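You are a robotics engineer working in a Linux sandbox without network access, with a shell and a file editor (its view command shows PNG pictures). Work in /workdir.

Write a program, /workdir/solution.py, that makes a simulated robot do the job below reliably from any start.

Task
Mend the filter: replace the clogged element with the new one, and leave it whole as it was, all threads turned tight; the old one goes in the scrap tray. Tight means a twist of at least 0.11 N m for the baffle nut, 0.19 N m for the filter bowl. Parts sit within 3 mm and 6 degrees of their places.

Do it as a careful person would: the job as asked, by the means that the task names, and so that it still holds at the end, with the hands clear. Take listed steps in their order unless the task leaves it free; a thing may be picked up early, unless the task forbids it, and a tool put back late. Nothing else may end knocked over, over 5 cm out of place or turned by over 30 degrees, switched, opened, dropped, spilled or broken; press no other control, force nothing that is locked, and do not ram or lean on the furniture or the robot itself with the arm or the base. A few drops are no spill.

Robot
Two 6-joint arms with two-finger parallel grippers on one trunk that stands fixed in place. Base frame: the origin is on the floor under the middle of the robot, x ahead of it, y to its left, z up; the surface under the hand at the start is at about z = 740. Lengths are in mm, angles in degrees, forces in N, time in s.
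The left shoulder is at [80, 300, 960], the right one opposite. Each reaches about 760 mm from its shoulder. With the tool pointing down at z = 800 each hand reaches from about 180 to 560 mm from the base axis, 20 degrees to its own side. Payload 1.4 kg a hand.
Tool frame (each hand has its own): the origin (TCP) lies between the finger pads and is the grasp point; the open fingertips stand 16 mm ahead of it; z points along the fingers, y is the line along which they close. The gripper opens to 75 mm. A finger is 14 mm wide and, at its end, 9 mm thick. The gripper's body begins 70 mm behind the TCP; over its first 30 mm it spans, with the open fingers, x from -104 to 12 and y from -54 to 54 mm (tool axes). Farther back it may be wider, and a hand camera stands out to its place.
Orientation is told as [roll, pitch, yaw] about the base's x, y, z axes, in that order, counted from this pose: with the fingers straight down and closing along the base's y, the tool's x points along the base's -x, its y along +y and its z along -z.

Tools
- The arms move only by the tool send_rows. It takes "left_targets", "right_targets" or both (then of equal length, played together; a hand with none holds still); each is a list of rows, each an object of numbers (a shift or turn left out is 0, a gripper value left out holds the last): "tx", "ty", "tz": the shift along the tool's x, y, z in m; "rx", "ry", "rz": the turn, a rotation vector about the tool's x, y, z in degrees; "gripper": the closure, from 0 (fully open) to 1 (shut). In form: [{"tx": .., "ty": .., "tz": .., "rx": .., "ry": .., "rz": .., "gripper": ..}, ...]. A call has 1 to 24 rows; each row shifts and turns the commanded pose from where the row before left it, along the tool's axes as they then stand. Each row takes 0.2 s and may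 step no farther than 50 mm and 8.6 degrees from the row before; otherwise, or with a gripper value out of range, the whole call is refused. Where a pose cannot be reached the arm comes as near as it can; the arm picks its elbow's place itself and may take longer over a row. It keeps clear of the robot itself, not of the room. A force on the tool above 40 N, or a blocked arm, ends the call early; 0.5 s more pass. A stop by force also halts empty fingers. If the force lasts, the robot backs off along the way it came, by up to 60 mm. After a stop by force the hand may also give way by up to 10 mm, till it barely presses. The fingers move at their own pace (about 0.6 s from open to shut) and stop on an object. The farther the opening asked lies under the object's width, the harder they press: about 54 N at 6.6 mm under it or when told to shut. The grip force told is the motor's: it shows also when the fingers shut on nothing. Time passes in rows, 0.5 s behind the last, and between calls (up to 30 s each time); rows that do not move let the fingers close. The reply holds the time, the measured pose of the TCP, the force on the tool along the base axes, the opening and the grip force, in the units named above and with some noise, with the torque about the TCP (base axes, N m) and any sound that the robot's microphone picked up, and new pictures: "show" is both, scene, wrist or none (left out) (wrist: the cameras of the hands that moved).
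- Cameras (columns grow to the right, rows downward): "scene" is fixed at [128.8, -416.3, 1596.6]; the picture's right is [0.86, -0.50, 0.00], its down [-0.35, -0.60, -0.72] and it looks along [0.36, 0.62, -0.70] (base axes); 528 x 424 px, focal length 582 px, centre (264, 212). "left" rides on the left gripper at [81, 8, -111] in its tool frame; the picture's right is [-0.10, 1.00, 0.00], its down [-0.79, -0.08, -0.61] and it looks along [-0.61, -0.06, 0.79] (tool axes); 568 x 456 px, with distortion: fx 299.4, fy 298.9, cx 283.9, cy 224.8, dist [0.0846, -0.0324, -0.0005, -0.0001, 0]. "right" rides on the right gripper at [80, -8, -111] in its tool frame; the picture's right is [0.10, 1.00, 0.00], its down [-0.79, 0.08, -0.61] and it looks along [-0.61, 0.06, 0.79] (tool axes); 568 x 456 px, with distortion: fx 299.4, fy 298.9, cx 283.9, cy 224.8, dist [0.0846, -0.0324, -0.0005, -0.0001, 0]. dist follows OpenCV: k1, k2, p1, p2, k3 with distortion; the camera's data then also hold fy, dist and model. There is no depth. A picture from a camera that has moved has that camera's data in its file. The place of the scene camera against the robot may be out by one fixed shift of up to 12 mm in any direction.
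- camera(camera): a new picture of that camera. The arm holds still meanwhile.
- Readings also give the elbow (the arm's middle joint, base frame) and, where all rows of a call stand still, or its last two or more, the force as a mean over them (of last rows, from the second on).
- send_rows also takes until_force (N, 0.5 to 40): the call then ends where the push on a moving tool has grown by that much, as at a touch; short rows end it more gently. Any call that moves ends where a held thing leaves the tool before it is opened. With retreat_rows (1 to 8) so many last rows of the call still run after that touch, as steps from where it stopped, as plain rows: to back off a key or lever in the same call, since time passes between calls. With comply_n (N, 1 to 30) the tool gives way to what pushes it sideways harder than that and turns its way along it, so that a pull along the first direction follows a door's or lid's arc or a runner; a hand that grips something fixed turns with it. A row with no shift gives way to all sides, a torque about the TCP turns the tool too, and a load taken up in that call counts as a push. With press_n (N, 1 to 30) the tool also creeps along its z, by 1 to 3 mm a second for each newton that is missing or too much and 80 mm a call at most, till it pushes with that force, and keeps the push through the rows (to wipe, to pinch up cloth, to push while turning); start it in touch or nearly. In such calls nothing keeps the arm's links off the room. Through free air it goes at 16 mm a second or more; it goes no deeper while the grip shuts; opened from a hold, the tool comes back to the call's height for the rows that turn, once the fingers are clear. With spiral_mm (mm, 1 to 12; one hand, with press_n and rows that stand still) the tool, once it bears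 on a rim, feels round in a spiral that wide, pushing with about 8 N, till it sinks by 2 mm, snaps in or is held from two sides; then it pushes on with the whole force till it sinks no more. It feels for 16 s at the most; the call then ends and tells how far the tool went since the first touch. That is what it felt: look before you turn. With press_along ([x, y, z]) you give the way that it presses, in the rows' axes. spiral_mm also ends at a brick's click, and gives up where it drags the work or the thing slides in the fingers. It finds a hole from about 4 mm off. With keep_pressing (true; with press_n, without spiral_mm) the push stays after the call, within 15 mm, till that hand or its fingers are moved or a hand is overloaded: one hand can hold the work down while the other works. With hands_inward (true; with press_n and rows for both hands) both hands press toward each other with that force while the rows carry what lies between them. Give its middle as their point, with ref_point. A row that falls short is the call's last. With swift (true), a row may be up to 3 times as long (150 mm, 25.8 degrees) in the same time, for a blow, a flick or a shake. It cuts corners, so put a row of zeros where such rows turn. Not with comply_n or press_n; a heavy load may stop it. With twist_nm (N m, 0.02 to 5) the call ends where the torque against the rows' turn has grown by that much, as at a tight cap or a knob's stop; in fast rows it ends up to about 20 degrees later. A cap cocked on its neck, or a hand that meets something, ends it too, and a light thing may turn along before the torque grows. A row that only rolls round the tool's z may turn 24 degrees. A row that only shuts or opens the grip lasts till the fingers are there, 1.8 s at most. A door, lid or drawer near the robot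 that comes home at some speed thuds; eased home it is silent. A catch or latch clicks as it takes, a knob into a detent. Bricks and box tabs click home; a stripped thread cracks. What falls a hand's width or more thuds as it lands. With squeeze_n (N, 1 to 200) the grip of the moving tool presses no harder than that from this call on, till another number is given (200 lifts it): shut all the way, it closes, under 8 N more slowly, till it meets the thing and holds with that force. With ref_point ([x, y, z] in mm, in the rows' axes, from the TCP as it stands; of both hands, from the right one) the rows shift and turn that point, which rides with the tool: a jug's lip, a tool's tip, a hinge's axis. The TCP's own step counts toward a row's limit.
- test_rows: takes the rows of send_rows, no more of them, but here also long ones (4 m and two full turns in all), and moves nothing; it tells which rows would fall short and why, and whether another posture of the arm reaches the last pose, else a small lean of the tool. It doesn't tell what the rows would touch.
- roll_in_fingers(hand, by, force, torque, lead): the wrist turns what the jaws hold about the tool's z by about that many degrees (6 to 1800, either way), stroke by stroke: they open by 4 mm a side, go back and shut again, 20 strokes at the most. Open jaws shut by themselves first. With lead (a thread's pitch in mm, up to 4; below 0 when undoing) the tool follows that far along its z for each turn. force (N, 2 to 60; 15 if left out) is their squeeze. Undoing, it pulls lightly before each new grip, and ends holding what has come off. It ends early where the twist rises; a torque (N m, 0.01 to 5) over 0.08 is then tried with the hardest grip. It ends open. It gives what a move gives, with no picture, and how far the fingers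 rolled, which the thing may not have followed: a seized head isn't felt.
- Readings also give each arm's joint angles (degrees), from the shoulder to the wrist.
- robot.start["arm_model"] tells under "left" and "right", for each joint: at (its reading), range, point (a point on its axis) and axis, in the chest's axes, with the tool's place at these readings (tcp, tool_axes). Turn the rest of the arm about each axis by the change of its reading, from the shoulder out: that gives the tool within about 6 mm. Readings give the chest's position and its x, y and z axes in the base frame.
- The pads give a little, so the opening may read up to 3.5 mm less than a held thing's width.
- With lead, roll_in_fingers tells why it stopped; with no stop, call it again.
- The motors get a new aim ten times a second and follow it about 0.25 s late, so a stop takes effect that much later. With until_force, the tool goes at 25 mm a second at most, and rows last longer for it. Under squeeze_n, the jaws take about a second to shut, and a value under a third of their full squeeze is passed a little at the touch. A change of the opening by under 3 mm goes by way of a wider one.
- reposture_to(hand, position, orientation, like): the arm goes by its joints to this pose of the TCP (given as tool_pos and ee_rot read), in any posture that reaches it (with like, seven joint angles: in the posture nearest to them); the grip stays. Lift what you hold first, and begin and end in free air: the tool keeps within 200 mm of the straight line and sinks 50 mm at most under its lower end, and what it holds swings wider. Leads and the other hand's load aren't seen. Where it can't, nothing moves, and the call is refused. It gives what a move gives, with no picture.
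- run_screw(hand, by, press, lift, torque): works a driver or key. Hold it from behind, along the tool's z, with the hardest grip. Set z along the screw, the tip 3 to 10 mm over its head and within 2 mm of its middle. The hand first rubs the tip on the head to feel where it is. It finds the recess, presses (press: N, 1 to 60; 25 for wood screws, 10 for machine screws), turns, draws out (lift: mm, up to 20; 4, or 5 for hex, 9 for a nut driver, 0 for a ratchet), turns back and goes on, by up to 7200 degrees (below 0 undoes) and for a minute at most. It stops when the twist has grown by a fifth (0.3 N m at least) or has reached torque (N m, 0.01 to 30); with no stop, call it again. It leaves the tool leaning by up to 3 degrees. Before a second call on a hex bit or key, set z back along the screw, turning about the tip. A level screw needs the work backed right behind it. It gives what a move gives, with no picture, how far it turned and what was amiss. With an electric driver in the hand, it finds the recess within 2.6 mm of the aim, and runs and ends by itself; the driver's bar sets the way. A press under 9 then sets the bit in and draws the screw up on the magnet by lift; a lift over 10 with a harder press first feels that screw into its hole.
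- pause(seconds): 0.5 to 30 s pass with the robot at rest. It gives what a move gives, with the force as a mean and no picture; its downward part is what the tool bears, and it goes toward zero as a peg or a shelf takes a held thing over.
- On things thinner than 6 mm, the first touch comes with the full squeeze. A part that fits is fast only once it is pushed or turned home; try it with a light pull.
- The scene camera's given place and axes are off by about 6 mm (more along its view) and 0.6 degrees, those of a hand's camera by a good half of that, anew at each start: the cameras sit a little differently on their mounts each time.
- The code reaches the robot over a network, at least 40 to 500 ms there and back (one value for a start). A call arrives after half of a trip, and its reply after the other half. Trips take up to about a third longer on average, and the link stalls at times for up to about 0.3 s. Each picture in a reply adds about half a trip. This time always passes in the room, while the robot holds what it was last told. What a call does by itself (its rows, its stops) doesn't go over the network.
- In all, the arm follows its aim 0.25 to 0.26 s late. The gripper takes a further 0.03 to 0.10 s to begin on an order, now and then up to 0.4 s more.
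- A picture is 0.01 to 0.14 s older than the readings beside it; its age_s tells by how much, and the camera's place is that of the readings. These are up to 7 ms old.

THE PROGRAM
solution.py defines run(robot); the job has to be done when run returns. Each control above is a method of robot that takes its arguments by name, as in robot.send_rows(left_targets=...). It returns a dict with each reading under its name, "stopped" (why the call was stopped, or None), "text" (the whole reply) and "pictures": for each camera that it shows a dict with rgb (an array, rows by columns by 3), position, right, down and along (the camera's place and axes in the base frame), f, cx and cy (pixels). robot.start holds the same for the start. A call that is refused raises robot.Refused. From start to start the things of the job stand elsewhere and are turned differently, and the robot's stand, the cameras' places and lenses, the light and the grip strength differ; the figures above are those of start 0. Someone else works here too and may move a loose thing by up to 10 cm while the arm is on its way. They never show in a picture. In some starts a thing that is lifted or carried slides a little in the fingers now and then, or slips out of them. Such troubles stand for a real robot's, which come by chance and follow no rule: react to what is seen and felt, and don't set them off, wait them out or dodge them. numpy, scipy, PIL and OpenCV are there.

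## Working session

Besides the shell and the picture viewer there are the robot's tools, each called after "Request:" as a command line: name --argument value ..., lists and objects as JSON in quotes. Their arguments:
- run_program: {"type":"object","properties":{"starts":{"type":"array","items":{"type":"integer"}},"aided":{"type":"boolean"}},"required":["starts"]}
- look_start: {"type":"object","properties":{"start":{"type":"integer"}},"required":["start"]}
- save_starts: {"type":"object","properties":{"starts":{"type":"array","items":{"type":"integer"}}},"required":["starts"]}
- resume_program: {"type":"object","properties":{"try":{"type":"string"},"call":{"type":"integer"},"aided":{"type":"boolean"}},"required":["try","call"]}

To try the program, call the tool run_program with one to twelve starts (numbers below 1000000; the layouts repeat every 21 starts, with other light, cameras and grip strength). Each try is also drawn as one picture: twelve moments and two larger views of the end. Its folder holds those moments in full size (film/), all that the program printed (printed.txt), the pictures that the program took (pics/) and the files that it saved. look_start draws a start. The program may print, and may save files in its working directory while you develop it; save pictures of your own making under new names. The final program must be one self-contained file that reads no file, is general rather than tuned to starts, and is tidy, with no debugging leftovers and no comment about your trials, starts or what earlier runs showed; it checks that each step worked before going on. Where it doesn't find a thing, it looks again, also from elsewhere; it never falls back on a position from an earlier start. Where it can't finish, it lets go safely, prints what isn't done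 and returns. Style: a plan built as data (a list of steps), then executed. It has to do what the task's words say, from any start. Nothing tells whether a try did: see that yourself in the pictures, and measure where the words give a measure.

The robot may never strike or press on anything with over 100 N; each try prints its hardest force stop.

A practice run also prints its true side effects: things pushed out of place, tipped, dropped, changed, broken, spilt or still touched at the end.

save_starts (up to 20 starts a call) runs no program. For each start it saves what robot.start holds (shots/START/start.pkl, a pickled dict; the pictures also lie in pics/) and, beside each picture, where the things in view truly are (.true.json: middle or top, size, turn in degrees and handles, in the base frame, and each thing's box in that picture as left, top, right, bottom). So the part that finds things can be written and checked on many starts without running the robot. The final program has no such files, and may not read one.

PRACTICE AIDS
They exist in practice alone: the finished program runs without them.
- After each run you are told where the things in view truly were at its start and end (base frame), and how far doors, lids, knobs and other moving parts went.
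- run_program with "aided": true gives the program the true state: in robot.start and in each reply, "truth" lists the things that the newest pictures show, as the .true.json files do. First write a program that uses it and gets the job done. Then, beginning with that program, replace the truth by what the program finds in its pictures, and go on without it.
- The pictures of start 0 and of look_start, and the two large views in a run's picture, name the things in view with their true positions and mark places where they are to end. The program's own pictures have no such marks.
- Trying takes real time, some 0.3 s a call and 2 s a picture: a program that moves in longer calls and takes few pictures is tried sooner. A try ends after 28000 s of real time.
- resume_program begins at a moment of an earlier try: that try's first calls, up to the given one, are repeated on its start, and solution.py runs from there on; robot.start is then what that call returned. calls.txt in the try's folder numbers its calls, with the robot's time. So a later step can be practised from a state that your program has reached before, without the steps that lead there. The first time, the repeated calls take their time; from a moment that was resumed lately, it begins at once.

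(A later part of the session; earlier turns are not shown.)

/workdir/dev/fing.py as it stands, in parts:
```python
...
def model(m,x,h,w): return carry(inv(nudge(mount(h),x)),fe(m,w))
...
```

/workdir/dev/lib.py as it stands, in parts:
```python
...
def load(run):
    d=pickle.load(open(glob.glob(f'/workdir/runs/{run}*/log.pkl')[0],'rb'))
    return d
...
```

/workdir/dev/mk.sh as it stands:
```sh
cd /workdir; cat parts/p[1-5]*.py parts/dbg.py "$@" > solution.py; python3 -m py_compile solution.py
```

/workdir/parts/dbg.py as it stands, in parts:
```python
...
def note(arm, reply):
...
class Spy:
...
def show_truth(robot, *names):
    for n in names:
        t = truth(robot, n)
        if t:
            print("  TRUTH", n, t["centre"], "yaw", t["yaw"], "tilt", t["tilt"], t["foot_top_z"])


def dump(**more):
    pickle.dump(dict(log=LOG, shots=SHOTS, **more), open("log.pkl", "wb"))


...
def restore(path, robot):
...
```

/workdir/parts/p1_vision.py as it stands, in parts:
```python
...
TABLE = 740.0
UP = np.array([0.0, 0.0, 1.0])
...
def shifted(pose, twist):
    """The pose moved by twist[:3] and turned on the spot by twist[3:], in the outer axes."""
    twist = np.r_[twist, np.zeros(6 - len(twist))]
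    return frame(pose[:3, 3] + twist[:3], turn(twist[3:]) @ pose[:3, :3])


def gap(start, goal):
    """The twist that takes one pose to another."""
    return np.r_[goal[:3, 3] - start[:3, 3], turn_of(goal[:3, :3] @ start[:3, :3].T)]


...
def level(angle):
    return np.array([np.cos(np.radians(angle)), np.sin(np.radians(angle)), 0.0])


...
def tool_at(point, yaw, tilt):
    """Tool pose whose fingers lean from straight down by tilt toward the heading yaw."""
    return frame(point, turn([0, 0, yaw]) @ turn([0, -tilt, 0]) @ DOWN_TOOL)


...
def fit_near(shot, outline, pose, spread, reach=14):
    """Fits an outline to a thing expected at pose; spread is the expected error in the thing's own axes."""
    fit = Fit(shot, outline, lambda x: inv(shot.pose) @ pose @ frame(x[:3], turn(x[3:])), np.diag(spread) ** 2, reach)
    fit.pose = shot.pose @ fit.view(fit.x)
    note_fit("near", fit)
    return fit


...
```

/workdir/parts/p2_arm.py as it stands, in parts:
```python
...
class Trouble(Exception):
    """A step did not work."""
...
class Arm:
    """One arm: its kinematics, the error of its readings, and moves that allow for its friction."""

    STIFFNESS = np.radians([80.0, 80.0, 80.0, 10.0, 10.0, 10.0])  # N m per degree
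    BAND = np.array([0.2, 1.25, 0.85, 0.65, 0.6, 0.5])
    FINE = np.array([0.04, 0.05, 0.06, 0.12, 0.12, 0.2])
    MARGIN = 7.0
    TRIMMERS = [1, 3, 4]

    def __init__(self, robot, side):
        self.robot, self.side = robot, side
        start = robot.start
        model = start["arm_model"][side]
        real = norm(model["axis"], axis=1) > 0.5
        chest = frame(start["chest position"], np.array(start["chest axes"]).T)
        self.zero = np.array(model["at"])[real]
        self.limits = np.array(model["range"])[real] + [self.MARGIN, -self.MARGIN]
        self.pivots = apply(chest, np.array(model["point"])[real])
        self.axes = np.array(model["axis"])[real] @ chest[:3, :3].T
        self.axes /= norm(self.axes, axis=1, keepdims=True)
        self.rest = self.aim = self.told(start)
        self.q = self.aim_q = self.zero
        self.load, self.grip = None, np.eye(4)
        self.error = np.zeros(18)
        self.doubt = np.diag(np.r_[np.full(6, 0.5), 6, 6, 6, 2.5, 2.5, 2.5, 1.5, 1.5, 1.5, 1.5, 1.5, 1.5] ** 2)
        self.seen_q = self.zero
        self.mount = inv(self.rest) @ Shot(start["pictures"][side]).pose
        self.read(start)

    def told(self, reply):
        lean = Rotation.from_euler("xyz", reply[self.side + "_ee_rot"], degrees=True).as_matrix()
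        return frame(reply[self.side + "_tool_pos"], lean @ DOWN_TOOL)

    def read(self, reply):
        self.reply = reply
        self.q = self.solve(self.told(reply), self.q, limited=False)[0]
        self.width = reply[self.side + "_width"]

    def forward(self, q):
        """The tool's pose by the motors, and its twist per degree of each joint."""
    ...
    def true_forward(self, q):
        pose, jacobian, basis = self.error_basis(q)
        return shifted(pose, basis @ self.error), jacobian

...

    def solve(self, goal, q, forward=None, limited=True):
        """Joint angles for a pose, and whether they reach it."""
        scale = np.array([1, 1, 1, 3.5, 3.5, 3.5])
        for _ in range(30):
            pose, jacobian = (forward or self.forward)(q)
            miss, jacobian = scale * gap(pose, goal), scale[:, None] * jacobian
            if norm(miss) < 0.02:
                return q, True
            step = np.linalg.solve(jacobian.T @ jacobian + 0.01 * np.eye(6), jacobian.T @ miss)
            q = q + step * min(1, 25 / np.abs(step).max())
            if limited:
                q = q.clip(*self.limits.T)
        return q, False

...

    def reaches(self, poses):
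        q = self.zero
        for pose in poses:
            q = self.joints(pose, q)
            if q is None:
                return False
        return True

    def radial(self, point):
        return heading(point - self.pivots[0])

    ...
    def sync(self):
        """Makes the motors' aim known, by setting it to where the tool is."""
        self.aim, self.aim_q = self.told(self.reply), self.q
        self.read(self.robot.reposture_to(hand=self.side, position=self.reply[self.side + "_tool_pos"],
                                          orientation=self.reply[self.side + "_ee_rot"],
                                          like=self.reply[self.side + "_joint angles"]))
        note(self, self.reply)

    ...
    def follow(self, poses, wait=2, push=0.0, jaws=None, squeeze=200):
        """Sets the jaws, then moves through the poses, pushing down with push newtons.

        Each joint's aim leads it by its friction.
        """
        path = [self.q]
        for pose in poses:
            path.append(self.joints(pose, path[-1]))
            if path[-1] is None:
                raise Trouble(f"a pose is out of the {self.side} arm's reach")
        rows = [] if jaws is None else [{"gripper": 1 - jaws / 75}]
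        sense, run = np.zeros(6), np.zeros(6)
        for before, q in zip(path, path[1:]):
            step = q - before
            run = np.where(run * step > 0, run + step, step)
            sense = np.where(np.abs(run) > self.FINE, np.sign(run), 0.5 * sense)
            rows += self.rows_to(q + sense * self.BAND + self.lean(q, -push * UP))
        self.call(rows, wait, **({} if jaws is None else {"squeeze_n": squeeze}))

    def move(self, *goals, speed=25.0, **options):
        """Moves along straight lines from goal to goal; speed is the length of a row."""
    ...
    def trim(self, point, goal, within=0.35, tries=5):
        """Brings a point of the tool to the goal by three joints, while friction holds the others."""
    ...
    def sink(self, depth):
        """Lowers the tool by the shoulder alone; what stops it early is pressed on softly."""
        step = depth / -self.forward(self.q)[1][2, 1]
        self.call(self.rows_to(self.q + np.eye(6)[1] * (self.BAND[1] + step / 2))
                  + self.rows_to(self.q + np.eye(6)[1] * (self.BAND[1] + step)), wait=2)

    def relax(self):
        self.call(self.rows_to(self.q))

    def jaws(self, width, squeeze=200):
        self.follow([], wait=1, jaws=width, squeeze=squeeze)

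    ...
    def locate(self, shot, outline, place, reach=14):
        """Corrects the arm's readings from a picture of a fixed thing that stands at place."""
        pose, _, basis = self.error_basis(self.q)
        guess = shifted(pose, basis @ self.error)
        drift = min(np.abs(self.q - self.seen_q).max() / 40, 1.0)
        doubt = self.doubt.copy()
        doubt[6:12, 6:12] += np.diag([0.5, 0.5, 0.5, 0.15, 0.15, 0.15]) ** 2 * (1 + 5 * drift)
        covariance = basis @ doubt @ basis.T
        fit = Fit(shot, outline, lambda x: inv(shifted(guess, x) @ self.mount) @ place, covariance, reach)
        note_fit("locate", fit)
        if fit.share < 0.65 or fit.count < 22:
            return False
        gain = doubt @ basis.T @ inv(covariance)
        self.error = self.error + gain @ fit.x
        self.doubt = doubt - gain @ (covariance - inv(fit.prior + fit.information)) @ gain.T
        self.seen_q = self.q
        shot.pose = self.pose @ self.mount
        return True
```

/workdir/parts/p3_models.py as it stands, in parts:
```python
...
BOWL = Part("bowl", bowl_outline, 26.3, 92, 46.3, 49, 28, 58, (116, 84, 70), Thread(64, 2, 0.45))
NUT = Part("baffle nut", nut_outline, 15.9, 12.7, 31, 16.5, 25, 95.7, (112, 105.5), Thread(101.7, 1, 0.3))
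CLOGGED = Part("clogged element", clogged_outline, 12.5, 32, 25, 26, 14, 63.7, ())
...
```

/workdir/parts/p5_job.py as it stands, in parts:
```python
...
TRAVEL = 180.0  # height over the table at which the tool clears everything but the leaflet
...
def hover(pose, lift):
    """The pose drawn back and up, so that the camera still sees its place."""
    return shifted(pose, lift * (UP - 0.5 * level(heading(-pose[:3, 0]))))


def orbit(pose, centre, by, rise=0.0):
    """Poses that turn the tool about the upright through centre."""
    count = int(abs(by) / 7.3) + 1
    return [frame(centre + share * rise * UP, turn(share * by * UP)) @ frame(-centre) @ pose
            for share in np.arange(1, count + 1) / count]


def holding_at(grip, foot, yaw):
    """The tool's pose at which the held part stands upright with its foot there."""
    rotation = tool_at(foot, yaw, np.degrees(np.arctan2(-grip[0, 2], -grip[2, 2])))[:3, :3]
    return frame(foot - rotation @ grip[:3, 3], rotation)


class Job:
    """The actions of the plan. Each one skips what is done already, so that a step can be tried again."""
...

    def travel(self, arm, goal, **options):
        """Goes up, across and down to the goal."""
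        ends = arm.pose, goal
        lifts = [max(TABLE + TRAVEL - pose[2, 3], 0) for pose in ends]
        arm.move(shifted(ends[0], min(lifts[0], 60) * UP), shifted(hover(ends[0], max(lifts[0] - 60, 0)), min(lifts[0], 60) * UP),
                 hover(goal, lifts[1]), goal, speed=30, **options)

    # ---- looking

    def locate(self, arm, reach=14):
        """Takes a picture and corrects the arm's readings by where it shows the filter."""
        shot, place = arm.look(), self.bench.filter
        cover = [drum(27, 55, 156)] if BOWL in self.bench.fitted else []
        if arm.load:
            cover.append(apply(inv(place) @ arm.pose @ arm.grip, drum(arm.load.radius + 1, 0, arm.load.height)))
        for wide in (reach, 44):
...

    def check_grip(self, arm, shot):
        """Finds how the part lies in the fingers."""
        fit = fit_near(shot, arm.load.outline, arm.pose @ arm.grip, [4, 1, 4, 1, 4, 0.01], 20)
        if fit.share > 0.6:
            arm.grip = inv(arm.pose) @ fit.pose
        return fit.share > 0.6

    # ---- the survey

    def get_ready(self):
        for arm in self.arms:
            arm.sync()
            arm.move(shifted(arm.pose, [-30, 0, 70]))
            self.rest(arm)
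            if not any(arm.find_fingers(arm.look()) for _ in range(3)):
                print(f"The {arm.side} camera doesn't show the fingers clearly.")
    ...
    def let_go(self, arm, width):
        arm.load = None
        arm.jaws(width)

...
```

```bash
cd /workdir && python3 - <<'E'
p=open('parts/p2_arm.py').read()
p=p.replace('''        self.q = self.solve(self.told(reply), self.q, limited=False)[0]
''','''        q = np.array(reply[self.side + "_joint angles"])[self.real]
        pose, jacobian = self.forward(q)
        self.q = q + self.step(jacobian, gap(pose, self.told(reply)), 16)
''')
p=p.replace("        real = norm(model[\"axis\"], axis=1) > 0.5\n","        real = self.real = norm(model[\"axis\"], axis=1) > 0.5\n")
a=p.index('    def solve');b=p.index('    def reaches')
p=p[:a]+'''    def step(self, jacobian, miss, damping):
        jacobian = self.SCALE[:, None] * jacobian
        return np.linalg.solve(jacobian.T @ jacobian + damping * np.eye(6), jacobian.T @ (self.SCALE * miss))

    def joints(self, goal, q):
        """The joint angles near q that truly give the pose, or None."""
        for _ in range(30):
            pose, jacobian = self.true_forward(q)
            miss = gap(pose, goal)
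            if norm(self.SCALE * miss) < 0.02:
                return q if q[2] > self.STRAIGHT else None
            step = self.step(jacobian, miss, 0.01)
            q = (q + step * min(1, 25 / np.abs(step).max())).clip(*self.limits.T)
        return None

'''+p[b:]
p=p.replace('''    MARGIN = 7.0
''','''    SCALE = np.array([1, 1, 1, 3.5, 3.5, 3.5])
    MARGIN, STRAIGHT = 7.0, 28.0
''')
p=p.replace('''        path = [self.q]
        for pose in poses:
            path.append(self.joints(pose, path[-1]))
            if path[-1] is None:
                raise Trouble(f"a pose is out of the {self.side} arm's reach")
''','''        path, skipped = [self.q], 0
        for pose in poses:
            q = self.joints(pose, path[-1])
            if q is None:
                skipped += 1
            else:
                path, skipped = path + list(np.linspace(path[-1], q, skipped + 2)[1:]), 0
        if skipped:
            raise Trouble(f"a pose is out of the {self.side} arm's reach")
''')
p=p.replace('''        doubt[6:12, 6:12] += np.diag([0.5, 0.5, 0.5, 0.15, 0.15, 0.15]) ** 2 * (1 + 5 * drift)
''','''        doubt[:12, :12] += np.diag([0.12] * 6 + [0.6, 0.6, 0.6, 0.12, 0.12, 0.12]) ** 2 * (1 + 4 * drift)
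''')
open('parts/p2_arm.py','w').write(p)
p=open('parts/p5_job.py').read()
a=p.index('    def check_grip');b=p.index('    # ---- the survey')
p=p[:a]+'''    def check_grip(self, arm, shot, firm=False):
        """Finds how the part lies in the fingers; firm expects it where it was, unless the picture says no."""
        searches = [([0.5, 0.3, 0.5, 0.3, 0.5, 0.01], 0)] * firm + [([4, 1, 4, 1, 4, 0.01], 20)]
        for spread, reach in searches:
            fit = fit_near(shot, arm.load.outline, arm.pose @ arm.grip, spread, reach)
            if fit.share > 0.6:
                arm.grip = inv(arm.pose) @ fit.pose
                return

'''+p[b:]
a=p.index('        ends = arm.pose, goal');b=p.index('    # ---- looking')
p=p[:a]+'''        high = [hover(pose, max(TABLE + TRAVEL - pose[2, 3], 0)) for pose in (arm.pose, goal)]
        arm.move(*high, goal, speed=30, **options)

'''+p[b:]
open('parts/p5_job.py','w').write(p)
E
cat > dev/e8.py <<'E'


def setup(robot):
    S = restore("008*/cp_nut_off.pkl", robot)
    a, place = S["a"], S["place"]
    class F: start = pickle.load(open("/workdir/shots/3/start.pkl", "rb"))
    job = Job(F)
    a.real = job.arms[1].real
    job.robot = job.arms[1].robot = robot
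    job.arms[0] = job.worker = job.active = a
    a.load, a.grip = NUT, inv(tool_at(18 * UP, 0, 30))
    b = job.bench
    b.filter, b.fitted, b.spots = place, [CLOGGED], {BOWL: np.array([282., -49, 740])}
    a.sync()
    return job, a


def run(robot):
    robot = Spy(robot)
    try:
        job, a = setup(robot)
        C = job.axis; yaw = a.radial(C)
        def look(t):
            job.check_grip(a, job.locate(a), True)
            p = a.pose @ a.grip
            print(t, "est", p[:3, 3] - C, np.degrees(p[:2, 2])); show_truth(robot, "baffle nut")
        job.check_grip(a, job.locate(a))
        for k, off in enumerate([(0, 0), (2.5, 0), (0, -2.5), (-2, 2), (0, 0), (2.5, 0), (0, -2.5), (-2, 2)]):
            print("=======", k, off)
            a.sync()
            a.move(holding_at(a.grip, C + 122 * UP, yaw), speed=8)
            goal = C + [*off, 106.5]
            a.move(holding_at(a.grip, goal + 2 * UP, yaw), speed=4)
            for i in range(3):
                look("servo")
                miss = goal - (a.pose @ a.grip)[:3, 3]
                if norm(miss[:2]) < 0.7: break
                a.trim(a.grip[:3, 3], goal - UP * (miss[2] if miss[2] > -2 else 0), 0.3, 1)
            if k < 4:
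                r = robot.send_rows(left_targets=[{"tx": 0.0}] * 2, press_n=4, spiral_mm=4, press_along=(-UP @ a.pose[:3, :3]).tolist())
                a.read(r); note(a, r)
                look("spiral")
                a.sync()
            else:
                a.sink((a.pose @ a.grip)[2, 3] - C[2] - 101.7 + 3)
                look("sunk")
                P = holding_at(a.grip, C + 101.7 * UP, yaw)
                a.follow([shifted(P, (5 - t / 200) * level(t)) for t in range(0, 900, 45)] + [P], push=2.5)
                look("wiggled")
            if k in (0, 1, 4):
                a.follow(orbit(holding_at(a.grip, C + 101.7 * UP, yaw), C, 65), push=3)
                look("orbit")
                a.relax(); job.let_go(a, 60); job.locate(a); show_truth(robot, "baffle nut")
                a.jaws(0, 25); a.load = NUT; job.check_grip(a, job.locate(a))
                look("regrip")
            a.move(shifted(a.pose, 14 * UP), speed=4)
    finally:
        dump()
E
sh dev/mk.sh dev/e8.py
```

```text
(no output)
```

Request:
resume_program --try "runs/008_start3" --call 167 --aided true

```text
start 3: the program crashed; ended at 466 s after 15 calls; force stops 0; side effects: filter baffle is still touched; picture: runs/014_start3/film.png
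truly, at the start (base frame, mm): element middle [283.0, -1.0, 756.0], turned -79.0 degrees; baffle nut middle [437.0, -55.0, 842.0], turned -135.0 degrees; filter bowl middle [437.0, -55.0, 844.0], turned -135.0 degrees; scrap tray top [600.0, 65.0, 744.0], turned -135.0 degrees; leaflet middle [600.0, -344.0, 873.0], turned -143.0 degrees; scrap tray middle [600.0, 65.0, 757.0], turned -135.0 degrees
truly, at the end (base frame, mm): element middle [283.0, -1.0, 756.0], turned -79.0 degrees; baffle nut middle [437.0, -55.0, 848.0], turned -156.0 degrees; filter bowl middle [282.0, -48.0, 786.0], turned -132.0 degrees; clogged element middle [437.0, -55.0, 820.0], turned -135.0 degrees; scrap tray top [600.0, 65.0, 744.0], turned -135.0 degrees; leaflet middle [600.0, -344.0, 873.0], turned -143.0 degrees; scrap tray middle [600.0, 65.0, 757.0], turned -135.0 degrees
.3   0.01] F=[-1.0, 1.5, 0.7] T=[0.02, 0.0, 0.01] w=31.0 g=16.0  
  fit#2 locate x=[ 0.46  0.35  0.08 -0.01  0.08  0.03] share=0.93 n=64 merit=0.87
  fit#2 near x=[-0.01  0.01  0.01  0.01 -0.01 -0.  ] share=0.76 n=26 merit=0.74
servo est [ -0.33   1.1  105.37] [ 0.22 -0.83]
  TRUTH baffle nut [437.0, -54.0, 852.0] yaw -158.0 tilt 1 [845.0, 858.0]
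  176 t=440.8 l p=[439.1  -57.12 864.62] lead=[ 0.01  1.21 -0.02 -1.08 -0.47  0.02] F=[-1.4, 1.6, -0.4] T=[-0.01, -0.02, -0.01] w=31.0 g=15.7  
  fit#3 locate x=[ 0.46  0.21 -0.25  0.12 -0.02  0.01] share=0.93 n=63 merit=0.87
  fit#3 near x=[ 0.03 -0.01  0.    0.01  0.03 -0.  ] share=0.79 n=27 merit=0.78
servo est [  1.87  -1.11 106.24] [-0.16 -0.36]
  TRUTH baffle nut [439.0, -57.0, 853.0] yaw -158.0 tilt 1 [846.0, 859.0]
  178 t=442.2 l p=[437.08 -55.49 864.14] lead=[-0.04 -1.09  0.07  0.27 -0.53  0.01] F=[0.5, 0.8, 0.3] T=[0.0, -0.02, 0.04] w=31.0 g=16.1  
  179 t=460.9 l p=[437.06 -57.69 860.06] lead=[-0.24 -0.97 -1.42  2.56 -0.64 -0.24] F=[1.8, 1.2, 5.4] T=[-0.15, 0.22, -0.12] w=30.8 g=16.2  ['the left tool went since the first touch: [0.2, -0.2, -0.7]']
  fit#4 locate x=[ 1.17  1.86 -0.32  0.08  0.01  0.18] share=0.94 n=65 merit=0.83
  fit#4 near x=[-0.03  0.    0.11 -0.02 -0.1  -0.  ] share=0.71 n=24 merit=0.69
spiral est [  0.54  -0.06 101.71] [-0.31 -0.13]
  TRUTH baffle nut [437.0, -55.0, 848.0] yaw -155.0 tilt 0 [842.0, 855.0]
  181 t=462.1 l p=[438.57 -55.16 859.94] lead=[ 0.05  0.03  0.01 -0.08 -0.1   0.02] F=[-0.1, 2.3, 2.5] T=[-0.22, 0.17, -0.04] w=30.8 g=16.2  
  182 t=466.0 l p=[452.76 -46.32 860.49] lead=[ 1.03  2.06 -0.26  2.73 -3.21  0.41] F=[2.1, 3.3, 4.1] T=[-0.03, -0.02, -0.03] w=11.9 g=5.5  
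Traceback (most recent call last):
  File "solution.py", line 1387, in run
    a.follow(orbit(holding_at(a.grip, C + 101.7 * UP, yaw), C, 65), push=3)
    ~~~~~~~~^^^^^^^^^^^^^^^^^^^^^^^^^^^^^^^^^^^^^^^^^^^^^^^^^^^^^^^^^^^^^^^
  File "solution.py", line 486, in follow
    self.call(rows, wait, **({} if jaws is None else {"squeeze_n": squeeze}))
    ~~~~~~~~~^^^^^^^^^^^^^^^^^^^^^^^^^^^^^^^^^^^^^^^^^^^^^^^^^^^^^^^^^^^^^^^^
  File "solution.py", line 439, in call
    raise Trouble(f"the {self.load.name} slipped out of the fingers")
<run_path>.Trouble: the baffle nut slipped out of the fingers
```

```bash
cd /workdir && cat runs/014_start3/printed.txt | grep -v 'fit#' | sed 's/lead=.*F=/F=/; s/ T=\[[^]]*\]//' | grep -v ' l p=.*g=[0-9.]*  $' | cut -c1-330
```

```text
======= 0 (0, 0)
servo est [ -1.09   0.64 109.27] [ 0.26 -0.57]
  TRUTH baffle nut [436.0, -55.0, 855.0] yaw -158.0 tilt 0 [849.0, 862.0]
servo est [ -0.33   1.1  105.37] [ 0.22 -0.83]
  TRUTH baffle nut [437.0, -54.0, 852.0] yaw -158.0 tilt 1 [845.0, 858.0]
servo est [  1.87  -1.11 106.24] [-0.16 -0.36]
  TRUTH baffle nut [439.0, -57.0, 853.0] yaw -158.0 tilt 1 [846.0, 859.0]
  179 t=460.9 l p=[437.06 -57.69 860.06] F=[1.8, 1.2, 5.4] w=30.8 g=16.2  ['the left tool went since the first touch: [0.2, -0.2, -0.7]']
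spiral est [  0.54  -0.06 101.71] [-0.31 -0.13]
  TRUTH baffle nut [437.0, -55.0, 848.0] yaw -155.0 tilt 0 [842.0, 855.0]
Traceback (most recent call last):
  File "solution.py", line 1387, in run
    a.follow(orbit(holding_at(a.grip, C + 101.7 * UP, yaw), C, 65), push=3)
    ~~~~~~~~^^^^^^^^^^^^^^^^^^^^^^^^^^^^^^^^^^^^^^^^^^^^^^^^^^^^^^^^^^^^^^^
  File "solution.py", line 486, in follow
    self.call(rows, wait, **({} if jaws is None else {"squeeze_n": squeeze}))
    ~~~~~~~~~^^^^^^^^^^^^^^^^^^^^^^^^^^^^^^^^^^^^^^^^^^^^^^^^^^^^^^^^^^^^^^^^
  File "solution.py", line 439, in call
    raise Trouble(f"the {self.load.name} slipped out of the fingers")
<run_path>.Trouble: the baffle nut slipped out of the fingers
```

```bash
cd /workdir && tail -22 runs/014_start3/printed.txt | head -12 | cut -c1-250; ls runs/014_start3/film; grep -n -B12 -A6 'rise [5-9]\|rise 1[0-9]' runs/008_start3/printed.txt | sed 's/lead=.*F=/F=/' | cut -c1-150 | tail -42
```

```text
  178 t=442.2 l p=[437.08 -55.49 864.14] lead=[-0.04 -1.09  0.07  0.27 -0.53  0.01] F=[0.5, 0.8, 0.3] T=[0.0, -0.02, 0.04] w=31.0 g=16.1  
  179 t=460.9 l p=[437.06 -57.69 860.06] lead=[-0.24 -0.97 -1.42  2.56 -0.64 -0.24] F=[1.8, 1.2, 5.4] T=[-0.15, 0.22, -0.12] w=30.8 g=16.2  ['the left tool went since the first touch: [0.2, -0.2, -0.7]']
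  fit#4 locate x=[ 1.17  1.86 -0.32  0.08  0.01  0.18] share=0.94 n=65 merit=0.83
  fit#4 near x=[-0.03  0.    0.11 -0.02 -0.1  -0.  ] share=0.71 n=24 merit=0.69
spiral est [  0.54  -0.06 101.71] [-0.31 -0.13]
  TRUTH baffle nut [437.0, -55.0, 848.0] yaw -155.0 tilt 0 [842.0, 855.0]
  181 t=462.1 l p=[438.57 -55.16 859.94] lead=[ 0.05  0.03  0.01 -0.08 -0.1   0.02] F=[-0.1, 2.3, 2.5] T=[-0.22, 0.17, -0.04] w=30.8 g=16.2  
  182 t=466.0 l p=[452.76 -46.32 860.49] lead=[ 1.03  2.06 -0.26  2.73 -3.21  0.41] F=[2.1, 3.3, 4.1] T=[-0.03, -0.02, -0.03] w=11.9 g=5.5  
Traceback (most recent call last):
00_433s.png
01_433s.png
02_433s.png
03_461s.png
04_461s.png
05_461s.png
06_461s.png
07_461s.png
08_461s.png
09_466s.png
10_466s.png
11_466s.png
69-    rise 1.292145432618554
70-  51 t=119.8 l p=[441.34 -54.72 853.64] F=[2.6, -0.9, -3.1] T=[0.34, 0.22, 0.01] w=46.0 g=24.8  
71-stroke 7
72-  52 t=125.1 l p=[437.25 -55.27 852.07] F=[-3.2, 1.5, -0.4] T=[0.03, -0.02, 0.01] w=75.2 g=0.0  
73-  53 t=131.6 l p=[439.76 -55.42 853.57] F=[0.7, 0.7, 0.1] T=[0.68, 0.39, -0.05] w=46.5 g=26.0  
74-  54 t=133.1 l p=[440.65 -54.63 855.16] F=[-0.3, 0.6, -7.4] T=[0.26, -0.07, 0.06] w=46.6 g=26.2  
75-    rise 1.5943784557287017
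76-  55 t=133.9 l p=[441.34 -54.13 854.36] F=[1.2, 0.2, -1.6] T=[0.35, 0.07, 0.06] w=46.6 g=25.6  
77-stroke 8
78-  56 t=139.2 l p=[437.65 -54.68 853.17] F=[-2.5, 2.4, 0.0] T=[-0.01, -0.04, 0.02] w=74.7 g=0.1  
79-  57 t=145.5 l p=[439.12 -54.86 854.36] F=[-1.1, 2.6, 0.5] T=[0.03, 0.0, -0.04] w=46.3 g=21.2  
80-  58 t=146.9 l p=[438.81 -53.1  859.88] F=[-2.1, 1.2, -1.0] T=[-0.03, -0.04, 0.01] w=46.3 g=20.5  
81:    rise 5.513970983605873
82-  fit#11 locate x=[-0.76 -0.52 -1.43  0.07  0.16 -0.13] share=1.00 n=19 merit=0.96
83-  TRUTH filter bowl [435.0, -53.0, 854.0] yaw -51.0 tilt 1 [808.0, 901.0]
84-  60 t=150.4 l p=[438.4  -53.96 864.98] F=[0.7, -0.1, -1.5] T=[0.03, -0.02, 0.03] w=46.3 g=20.4  
85-  TRUTH filter bowl [435.0, -53.0, 861.0] yaw -116.0 tilt 1 [814.0, 908.0]
86-  62 t=152.8 l p=[432.75 -54.54 909.66] F=[-0.9, 0.8, -1.9] T=[-0.02, -0.04, 0.03] w=46.3 g=21.1  
87-  TRUTH filter bowl [431.0, -52.0, 905.0] yaw -117.0 tilt 1 [859.0, 952.0]
--
213-    rise 1.7343927790714133
214-  155 t=402.3 l p=[437.83 -54.98 860.37] F=[-1.9, 2.9, -2.9] T=[-0.23, -0.15, -0.01] w=30.2 g=16.0  
215-stroke 15
216-  156 t=407.6 l p=[438.05 -55.31 860.09] F=[-3.1, 2.0, -0.6] T=[0.03, -0.02, 0.01] w=55.3 g=0.1  
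217-  157 t=414.3 l p=[437.24 -55.46 860.51] F=[-2.2, 2.7, 0.2] T=[0.07, 0.07, -0.04] w=31.3 g=16.2  
218-  158 t=415.7 l p=[437.45 -54.9  862.25] F=[-1.2, 3.0, -9.6] T=[-0.06, -0.11, -0.03] w=30.9 g=15.9  
219-    rise 1.7313787630321258
220-  159 t=416.7 l p=[438.12 -54.38 861.15] F=[-2.7, 3.6, -3.4] T=[-0.11, -0.12, -0.03] w=30.9 g=15.8  
221-stroke 16
222-  160 t=422.1 l p=[437.25 -55.39 859.68] F=[-3.6, 1.3, -0.1] T=[0.01, 0.0, 0.0] w=55.2 g=0.0  
223-  161 t=428.6 l p=[437.44 -55.37 860.32] F=[-2.1, 2.7, 0.2] T=[-0.04, 0.01, -0.01] w=30.9 g=16.4  
224-  162 t=430.0 l p=[438.61 -54.79 871.9 ] F=[-1.3, 0.6, -0.7] T=[-0.04, 0.0, 0.0] w=30.9 g=15.6  
225:    rise 11.57896636198734
226-  fit#26 locate x=[ 0.    0.13 -1.99 -0.   -0.04  0.14] share=0.98 n=45 merit=0.92
227-  TRUTH baffle nut [438.0, -55.0, 859.0] yaw -93.0 tilt 1 [852.0, 866.0]
228-CHECKPOINT nut_free call 163
229-  164 t=432.0 l p=[437.82 -54.2  881.72] F=[-1.0, 1.2, -1.5] T=[-0.04, -0.02, -0.03] w=30.9 g=15.9  
230-  fit#27 locate x=[ 0.17  0.1  -0.31  0.09  0.03  0.09] share=1.00 n=43 merit=0.96
231-  TRUTH baffle nut [437.0, -55.0, 871.0] yaw -93.0 tilt 1 [864.0, 877.0]
```

View /workdir/runs/014_start3/film.png

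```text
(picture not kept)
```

```bash
cd /workdir && ls && ls parts dev && wc -l parts/*.py && cat parts/p2_arm.py
```

```text
__pycache__
dev
parts
pics
runs
shots
solution.py
start0
dev:
ba.py
bundle.py
common.py
crop.py
e1.py
e2.py
e3.py
e4.py
e5.py
e6.py
e7.py
e8.py
eng.py
fil.py
fing.py
fr.py
fr2.py
kin.py
lay.py
lib.py
m.py
m0.png
m1.png
mk.sh
mont.py
parts_old
sh.py
summ.py
t.py
t2.py
tri.py
xlib.py
z.png

parts:
dbg.py
p1_vision.py
p2_arm.py
p3_models.py
p4_bench.py
p5_job.py
  105 parts/dbg.py
  294 parts/p1_vision.py
  268 parts/p2_arm.py
   93 parts/p3_models.py
  127 parts/p4_bench.py
  449 parts/p5_job.py
 1336 total


# ------------------------------------------------------------------ the hand

class Trouble(Exception):
    """A step did not work."""


def finger_outline(width):
    edges = []
    for s in (-1, 1):
        def at(x, thickness, z):
            return x, s * (width / 2 + thickness), z
        edges += [line(at(6.6, 3.23, 12.5), at(6.6, 7.35, -10.7), (0, s, 0), LIGHT, 10),
                  line(at(6.6, 8.27, -13.65), at(6.6, 19.97, -41.7), (0, s, 0), LIGHT, 12),
                  line(at(-13.4, 0.84, 10.5), at(-23.5, 0.84, -3), (0, -s, 0), LIGHT, 6),
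                  line(at(-23.5, 0.84, -3), at(-37.3, 0.84, -25), (0, -s, 0), LIGHT, 8),
                  line(at(6.6, 0.5, 15), at(6.6, 2, 15), UP, LIGHT, 3)]
    return [(np.concatenate(edges), [])]


def hand_solids(width):
    """Fingers and body as convex solids in the tool's frame."""
    tip = [(7, 0, 15), (7, 3, 15), (-8, 0, 16), (-8, 3, 16), (7, 8, -12), (7, 0, -12), (-29, 0, -12)]
    root = [(7, 0, -12), (7, 8, -12), (-29, 0, -12), (7, 25, -51), (7, 27, -60), (7, 0, -60), (-55, 0, -60),
            (-55, 27, -60)]
    fingers = [(np.array(part) + [0, width / 2, 0]) * [1, s, 1] for part in (tip, root) for s in (-1, 1)]
    return fingers + [block(56, 56, -100, -56) - [44, 0, 0]]


def hand_balls(width):
    """Balls (x, y, z, radius) round the fingers, the body, the camera and its line of sight."""
    half = width / 2
    fingers = [(x, s * (half + y), z, r) for x, y, z, r in ((0, 2, 10, 7), (-6, 3, -4, 12), (-12, 6, -25, 18),
                                                            (-22, 10, -48, 24)) for s in (-1, 1)]
    body = [(x, y, -80, 28) for x in (-80, -46, -14) for y in (-30, 30)] + [(-44, 0, -130, 50), (-44, 0, -190, 50)]
    camera = [(81, 0, -120, 35), (30, 0, -125, 30), (60, 0, -83, 12), (40, 0, -55, 12), (20, 0, -27, 12)]
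    return np.array(fingers + body + camera, float)


class Arm:
    """One arm: its kinematics, the error of its readings, and moves that allow for its friction."""

    STIFFNESS = np.radians([80.0, 80.0, 80.0, 10.0, 10.0, 10.0])  # N m per degree
    BAND = np.array([0.2, 1.25, 0.85, 0.65, 0.6, 0.5])
    FINE = np.array([0.04, 0.05, 0.06, 0.12, 0.12, 0.2])
    SCALE = np.array([1, 1, 1, 3.5, 3.5, 3.5])
    MARGIN, STRAIGHT = 7.0, 28.0
    TRIMMERS = [1, 3, 4]

    def __init__(self, robot, side):
        self.robot, self.side = robot, side
        start = robot.start
        model = start["arm_model"][side]
        real = self.real = norm(model["axis"], axis=1) > 0.5
        chest = frame(start["chest position"], np.array(start["chest axes"]).T)
        self.zero = np.array(model["at"])[real]
        self.limits = np.array(model["range"])[real] + [self.MARGIN, -self.MARGIN]
        self.pivots = apply(chest, np.array(model["point"])[real])
        self.axes = np.array(model["axis"])[real] @ chest[:3, :3].T
        self.axes /= norm(self.axes, axis=1, keepdims=True)
        self.rest = self.aim = self.told(start)
        self.q = self.aim_q = self.zero
        self.load, self.grip = None, np.eye(4)
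        self.error = np.zeros(18)
        self.doubt = np.diag(np.r_[np.full(6, 0.5), 6, 6, 6, 2.5, 2.5, 2.5, 1.5, 1.5, 1.5, 1.5, 1.5, 1.5] ** 2)
        self.seen_q = self.zero
        self.mount = inv(self.rest) @ Shot(start["pictures"][side]).pose
        self.read(start)

    def told(self, reply):
        lean = Rotation.from_euler("xyz", reply[self.side + "_ee_rot"], degrees=True).as_matrix()
        return frame(reply[self.side + "_tool_pos"], lean @ DOWN_TOOL)

    def read(self, reply):
        self.reply = reply
        q = np.array(reply[self.side + "_joint angles"])[self.real]
        pose, jacobian = self.forward(q)
        self.q = q + self.step(jacobian, gap(pose, self.told(reply)), 16)
        self.width = reply[self.side + "_width"]

    def forward(self, q):
        """The tool's pose by the motors, and its twist per degree of each joint."""
        chain, axes, pivots = np.eye(4), [], []
        for axis, pivot, angle in zip(self.axes, self.pivots, q - self.zero):
            axes.append(chain[:3, :3] @ axis)
            pivots.append(apply(chain, pivot))
            rotation = turn(axis * angle)
            chain = chain @ frame(pivot - rotation @ pivot, rotation)
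        pose = chain @ self.rest
        return pose, np.c_[np.radians(np.cross(axes, pose[:3, 3] - np.array(pivots))), axes].T

    def error_basis(self, q):
        """The reading's error is made of joint offsets, a twist fixed in the room and one fixed in the tool."""
        pose, jacobian = self.forward(q)
        return pose, jacobian, np.c_[jacobian, np.eye(6), np.kron(np.eye(2), pose[:3, :3])]

    def true_forward(self, q):
        pose, jacobian, basis = self.error_basis(q)
        return shifted(pose, basis @ self.error), jacobian

    @property
    def pose(self):
        return self.true_forward(self.q)[0]

    def step(self, jacobian, miss, damping):
        jacobian = self.SCALE[:, None] * jacobian
        return np.linalg.solve(jacobian.T @ jacobian + damping * np.eye(6), jacobian.T @ (self.SCALE * miss))

    def joints(self, goal, q):
        """The joint angles near q that truly give the pose, or None."""
        for _ in range(30):
            pose, jacobian = self.true_forward(q)
            miss = gap(pose, goal)
            if norm(self.SCALE * miss) < 0.02:
                return q if q[2] > self.STRAIGHT else None
            step = self.step(jacobian, miss, 0.01)
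            q = (q + step * min(1, 25 / np.abs(step).max())).clip(*self.limits.T)
        return None

    def reaches(self, poses):
        q = self.zero
        for pose in poses:
            q = self.joints(pose, q)
            if q is None:
                return False
        return True

    def radial(self, point):
        return heading(point - self.pivots[0])

    @property
    def twist(self):
        """The torque about the upright that acts on the tool."""
        return self.reply[self.side + "_ft_torque"][2]

    def call(self, rows, wait=0, **options):
        rows = rows + [{"tx": 0.0} for _ in range(wait)]
        for first in range(0, len(rows), 24):
            self.read(self.robot.send_rows(**{self.side + "_targets": rows[first:first + 24]}, **options))
            note(self, self.reply)
            if self.reply["stopped"]:
                raise Trouble(f"the {self.side} arm stopped: {self.reply['stopped']}")
            if self.load and self.width < self.load.width - 7:
                raise Trouble(f"the {self.load.name} slipped out of the fingers")

    def sync(self):
        """Makes the motors' aim known, by setting it to where the tool is."""
        self.aim, self.aim_q = self.told(self.reply), self.q
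        self.read(self.robot.reposture_to(hand=self.side, position=self.reply[self.side + "_tool_pos"],
                                          orientation=self.reply[self.side + "_ee_rot"],
                                          like=self.reply[self.side + "_joint angles"]))
        note(self, self.reply)

    def rows_to(self, q):
        """Rows that take the motors' aim to these joint angles."""
        twist = gap(self.aim, self.forward(q)[0])
        count = int(max(norm(twist[:3]) / 48, norm(twist[3:]) / 8.5)) + 1
        rows = []
        for _ in range(count):
            shift, rotation = (twist / count).reshape(2, 3) @ self.aim[:3, :3]
            rows.append(dict(zip(("tx", "ty", "tz", "rx", "ry", "rz"), np.r_[shift / 1000, rotation].tolist())))
            self.aim = shifted(self.aim, twist / count)
        self.aim_q = q
        return rows

    def lean(self, q, force):
        """How far the aims must lie beyond q for the tool to push with this force."""
        return np.degrees(self.forward(q)[1][:3].T @ force) / 1000 / self.STIFFNESS

    def follow(self, poses, wait=2, push=0.0, jaws=None, squeeze=200):
        """Sets the jaws, then moves through the poses, pushing down with push newtons.

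        Each joint's aim leads it by its friction.
        """
        path, skipped = [self.q], 0
        for pose in poses:
            q = self.joints(pose, path[-1])
            if q is None:
                skipped += 1
            else:
                path, skipped = path + list(np.linspace(path[-1], q, skipped + 2)[1:]), 0
        if skipped:
            raise Trouble(f"a pose is out of the {self.side} arm's reach")
        rows = [] if jaws is None else [{"gripper": 1 - jaws / 75}]
        sense, run = np.zeros(6), np.zeros(6)
        for before, q in zip(path, path[1:]):
            step = q - before
            run = np.where(run * step > 0, run + step, step)
            sense = np.where(np.abs(run) > self.FINE, np.sign(run), 0.5 * sense)
            rows += self.rows_to(q + sense * self.BAND + self.lean(q, -push * UP))
        self.call(rows, wait, **({} if jaws is None else {"squeeze_n": squeeze}))

    def move(self, *goals, speed=25.0, **options):
        """Moves along straight lines from goal to goal; speed is the length of a row."""
        poses = [self.pose]
        for goal in goals:
            start, twist = poses[-1], gap(poses[-1], goal)
            count = int(max(norm(twist[:3]) / speed, norm(twist[3:]) / 7.3)) + 1
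            poses += [shifted(start, twist * (i + 1) / count) for i in range(count)]
        self.follow(poses[1:], **options)

    def trim(self, point, goal, within=0.35, tries=5):
        """Brings a point of the tool to the goal by three joints, while friction holds the others."""
        breakaway = {sense: 0.85 * sense * self.BAND for sense in (-1, 1)}
        for _ in range(tries):
            pose, jacobian = self.true_forward(self.q)
            here = apply(pose, point)
            if norm((goal - here) * [1, 1, 0.4]) < within:
                break
            lead = self.aim_q - self.q
            for sense in (-1, 1):
                breakaway[sense] = np.where(sense * lead > 0.5 * self.BAND, lead, breakaway[sense])
            motion = jacobian[:3] + np.cross(np.radians(jacobian[3:].T), here - pose[:3, 3]).T
            step = np.zeros(6)
            step[self.TRIMMERS] = np.linalg.solve(motion[:, self.TRIMMERS], goal - here)
            lead = np.where(step > 0, breakaway[1], breakaway[-1]) * (np.abs(step) > 0.5 * self.FINE)
            self.call(self.rows_to(self.q + step + lead), wait=1)

    def sink(self, depth):
        """Lowers the tool by the shoulder alone; what stops it early is pressed on softly."""
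        step = depth / -self.forward(self.q)[1][2, 1]
        self.call(self.rows_to(self.q + np.eye(6)[1] * (self.BAND[1] + step / 2))
                  + self.rows_to(self.q + np.eye(6)[1] * (self.BAND[1] + step)), wait=2)

    def relax(self):
        self.call(self.rows_to(self.q))

    def jaws(self, width, squeeze=200):
        self.follow([], wait=1, jaws=width, squeeze=squeeze)

    def look(self):
        shot = Shot(self.robot.camera(camera=self.side)["pictures"][self.side])
        shot.pose = self.pose @ self.mount
        shot.hidden = shot.cover([apply(inv(self.mount), s) for s in hand_solids(self.width)], 3)
        note_shot(self, shot)
        return shot

    def find_fingers(self, shot):
        """Sets the camera's place on the hand from where the fingers show."""
        hidden, shot.hidden = shot.hidden, np.zeros_like(shot.hidden)
        mount = self.mount
        fit = Fit(shot, lambda eye: finger_outline(self.width), lambda x: inv(mount @ frame(x[:3], turn(x[3:]))),
                  np.diag([2.5, 2.5, 5, 0.3, 0.3, 0.3]) ** 2, reach=20)
        shot.hidden = hidden
        note_fit("fingers", fit)
        if fit.share > 0.85:
            self.mount = inv(fit.view(fit.x))
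        return fit.share > 0.85

    def locate(self, shot, outline, place, reach=14):
        """Corrects the arm's readings from a picture of a fixed thing that stands at place."""
        pose, _, basis = self.error_basis(self.q)
        guess = shifted(pose, basis @ self.error)
        drift = min(np.abs(self.q - self.seen_q).max() / 40, 1.0)
        doubt = self.doubt.copy()
        doubt[:12, :12] += np.diag([0.12] * 6 + [0.6, 0.6, 0.6, 0.12, 0.12, 0.12]) ** 2 * (1 + 4 * drift)
        covariance = basis @ doubt @ basis.T
        fit = Fit(shot, outline, lambda x: inv(shifted(guess, x) @ self.mount) @ place, covariance, reach)
        note_fit("locate", fit)
        if fit.share < 0.65 or fit.count < 22:
            return False
        gain = doubt @ basis.T @ inv(covariance)
        self.error = self.error + gain @ fit.x
        self.doubt = doubt - gain @ (covariance - inv(fit.prior + fit.information)) @ gain.T
        self.seen_q = self.q
        shot.pose = self.pose @ self.mount
        return True
```

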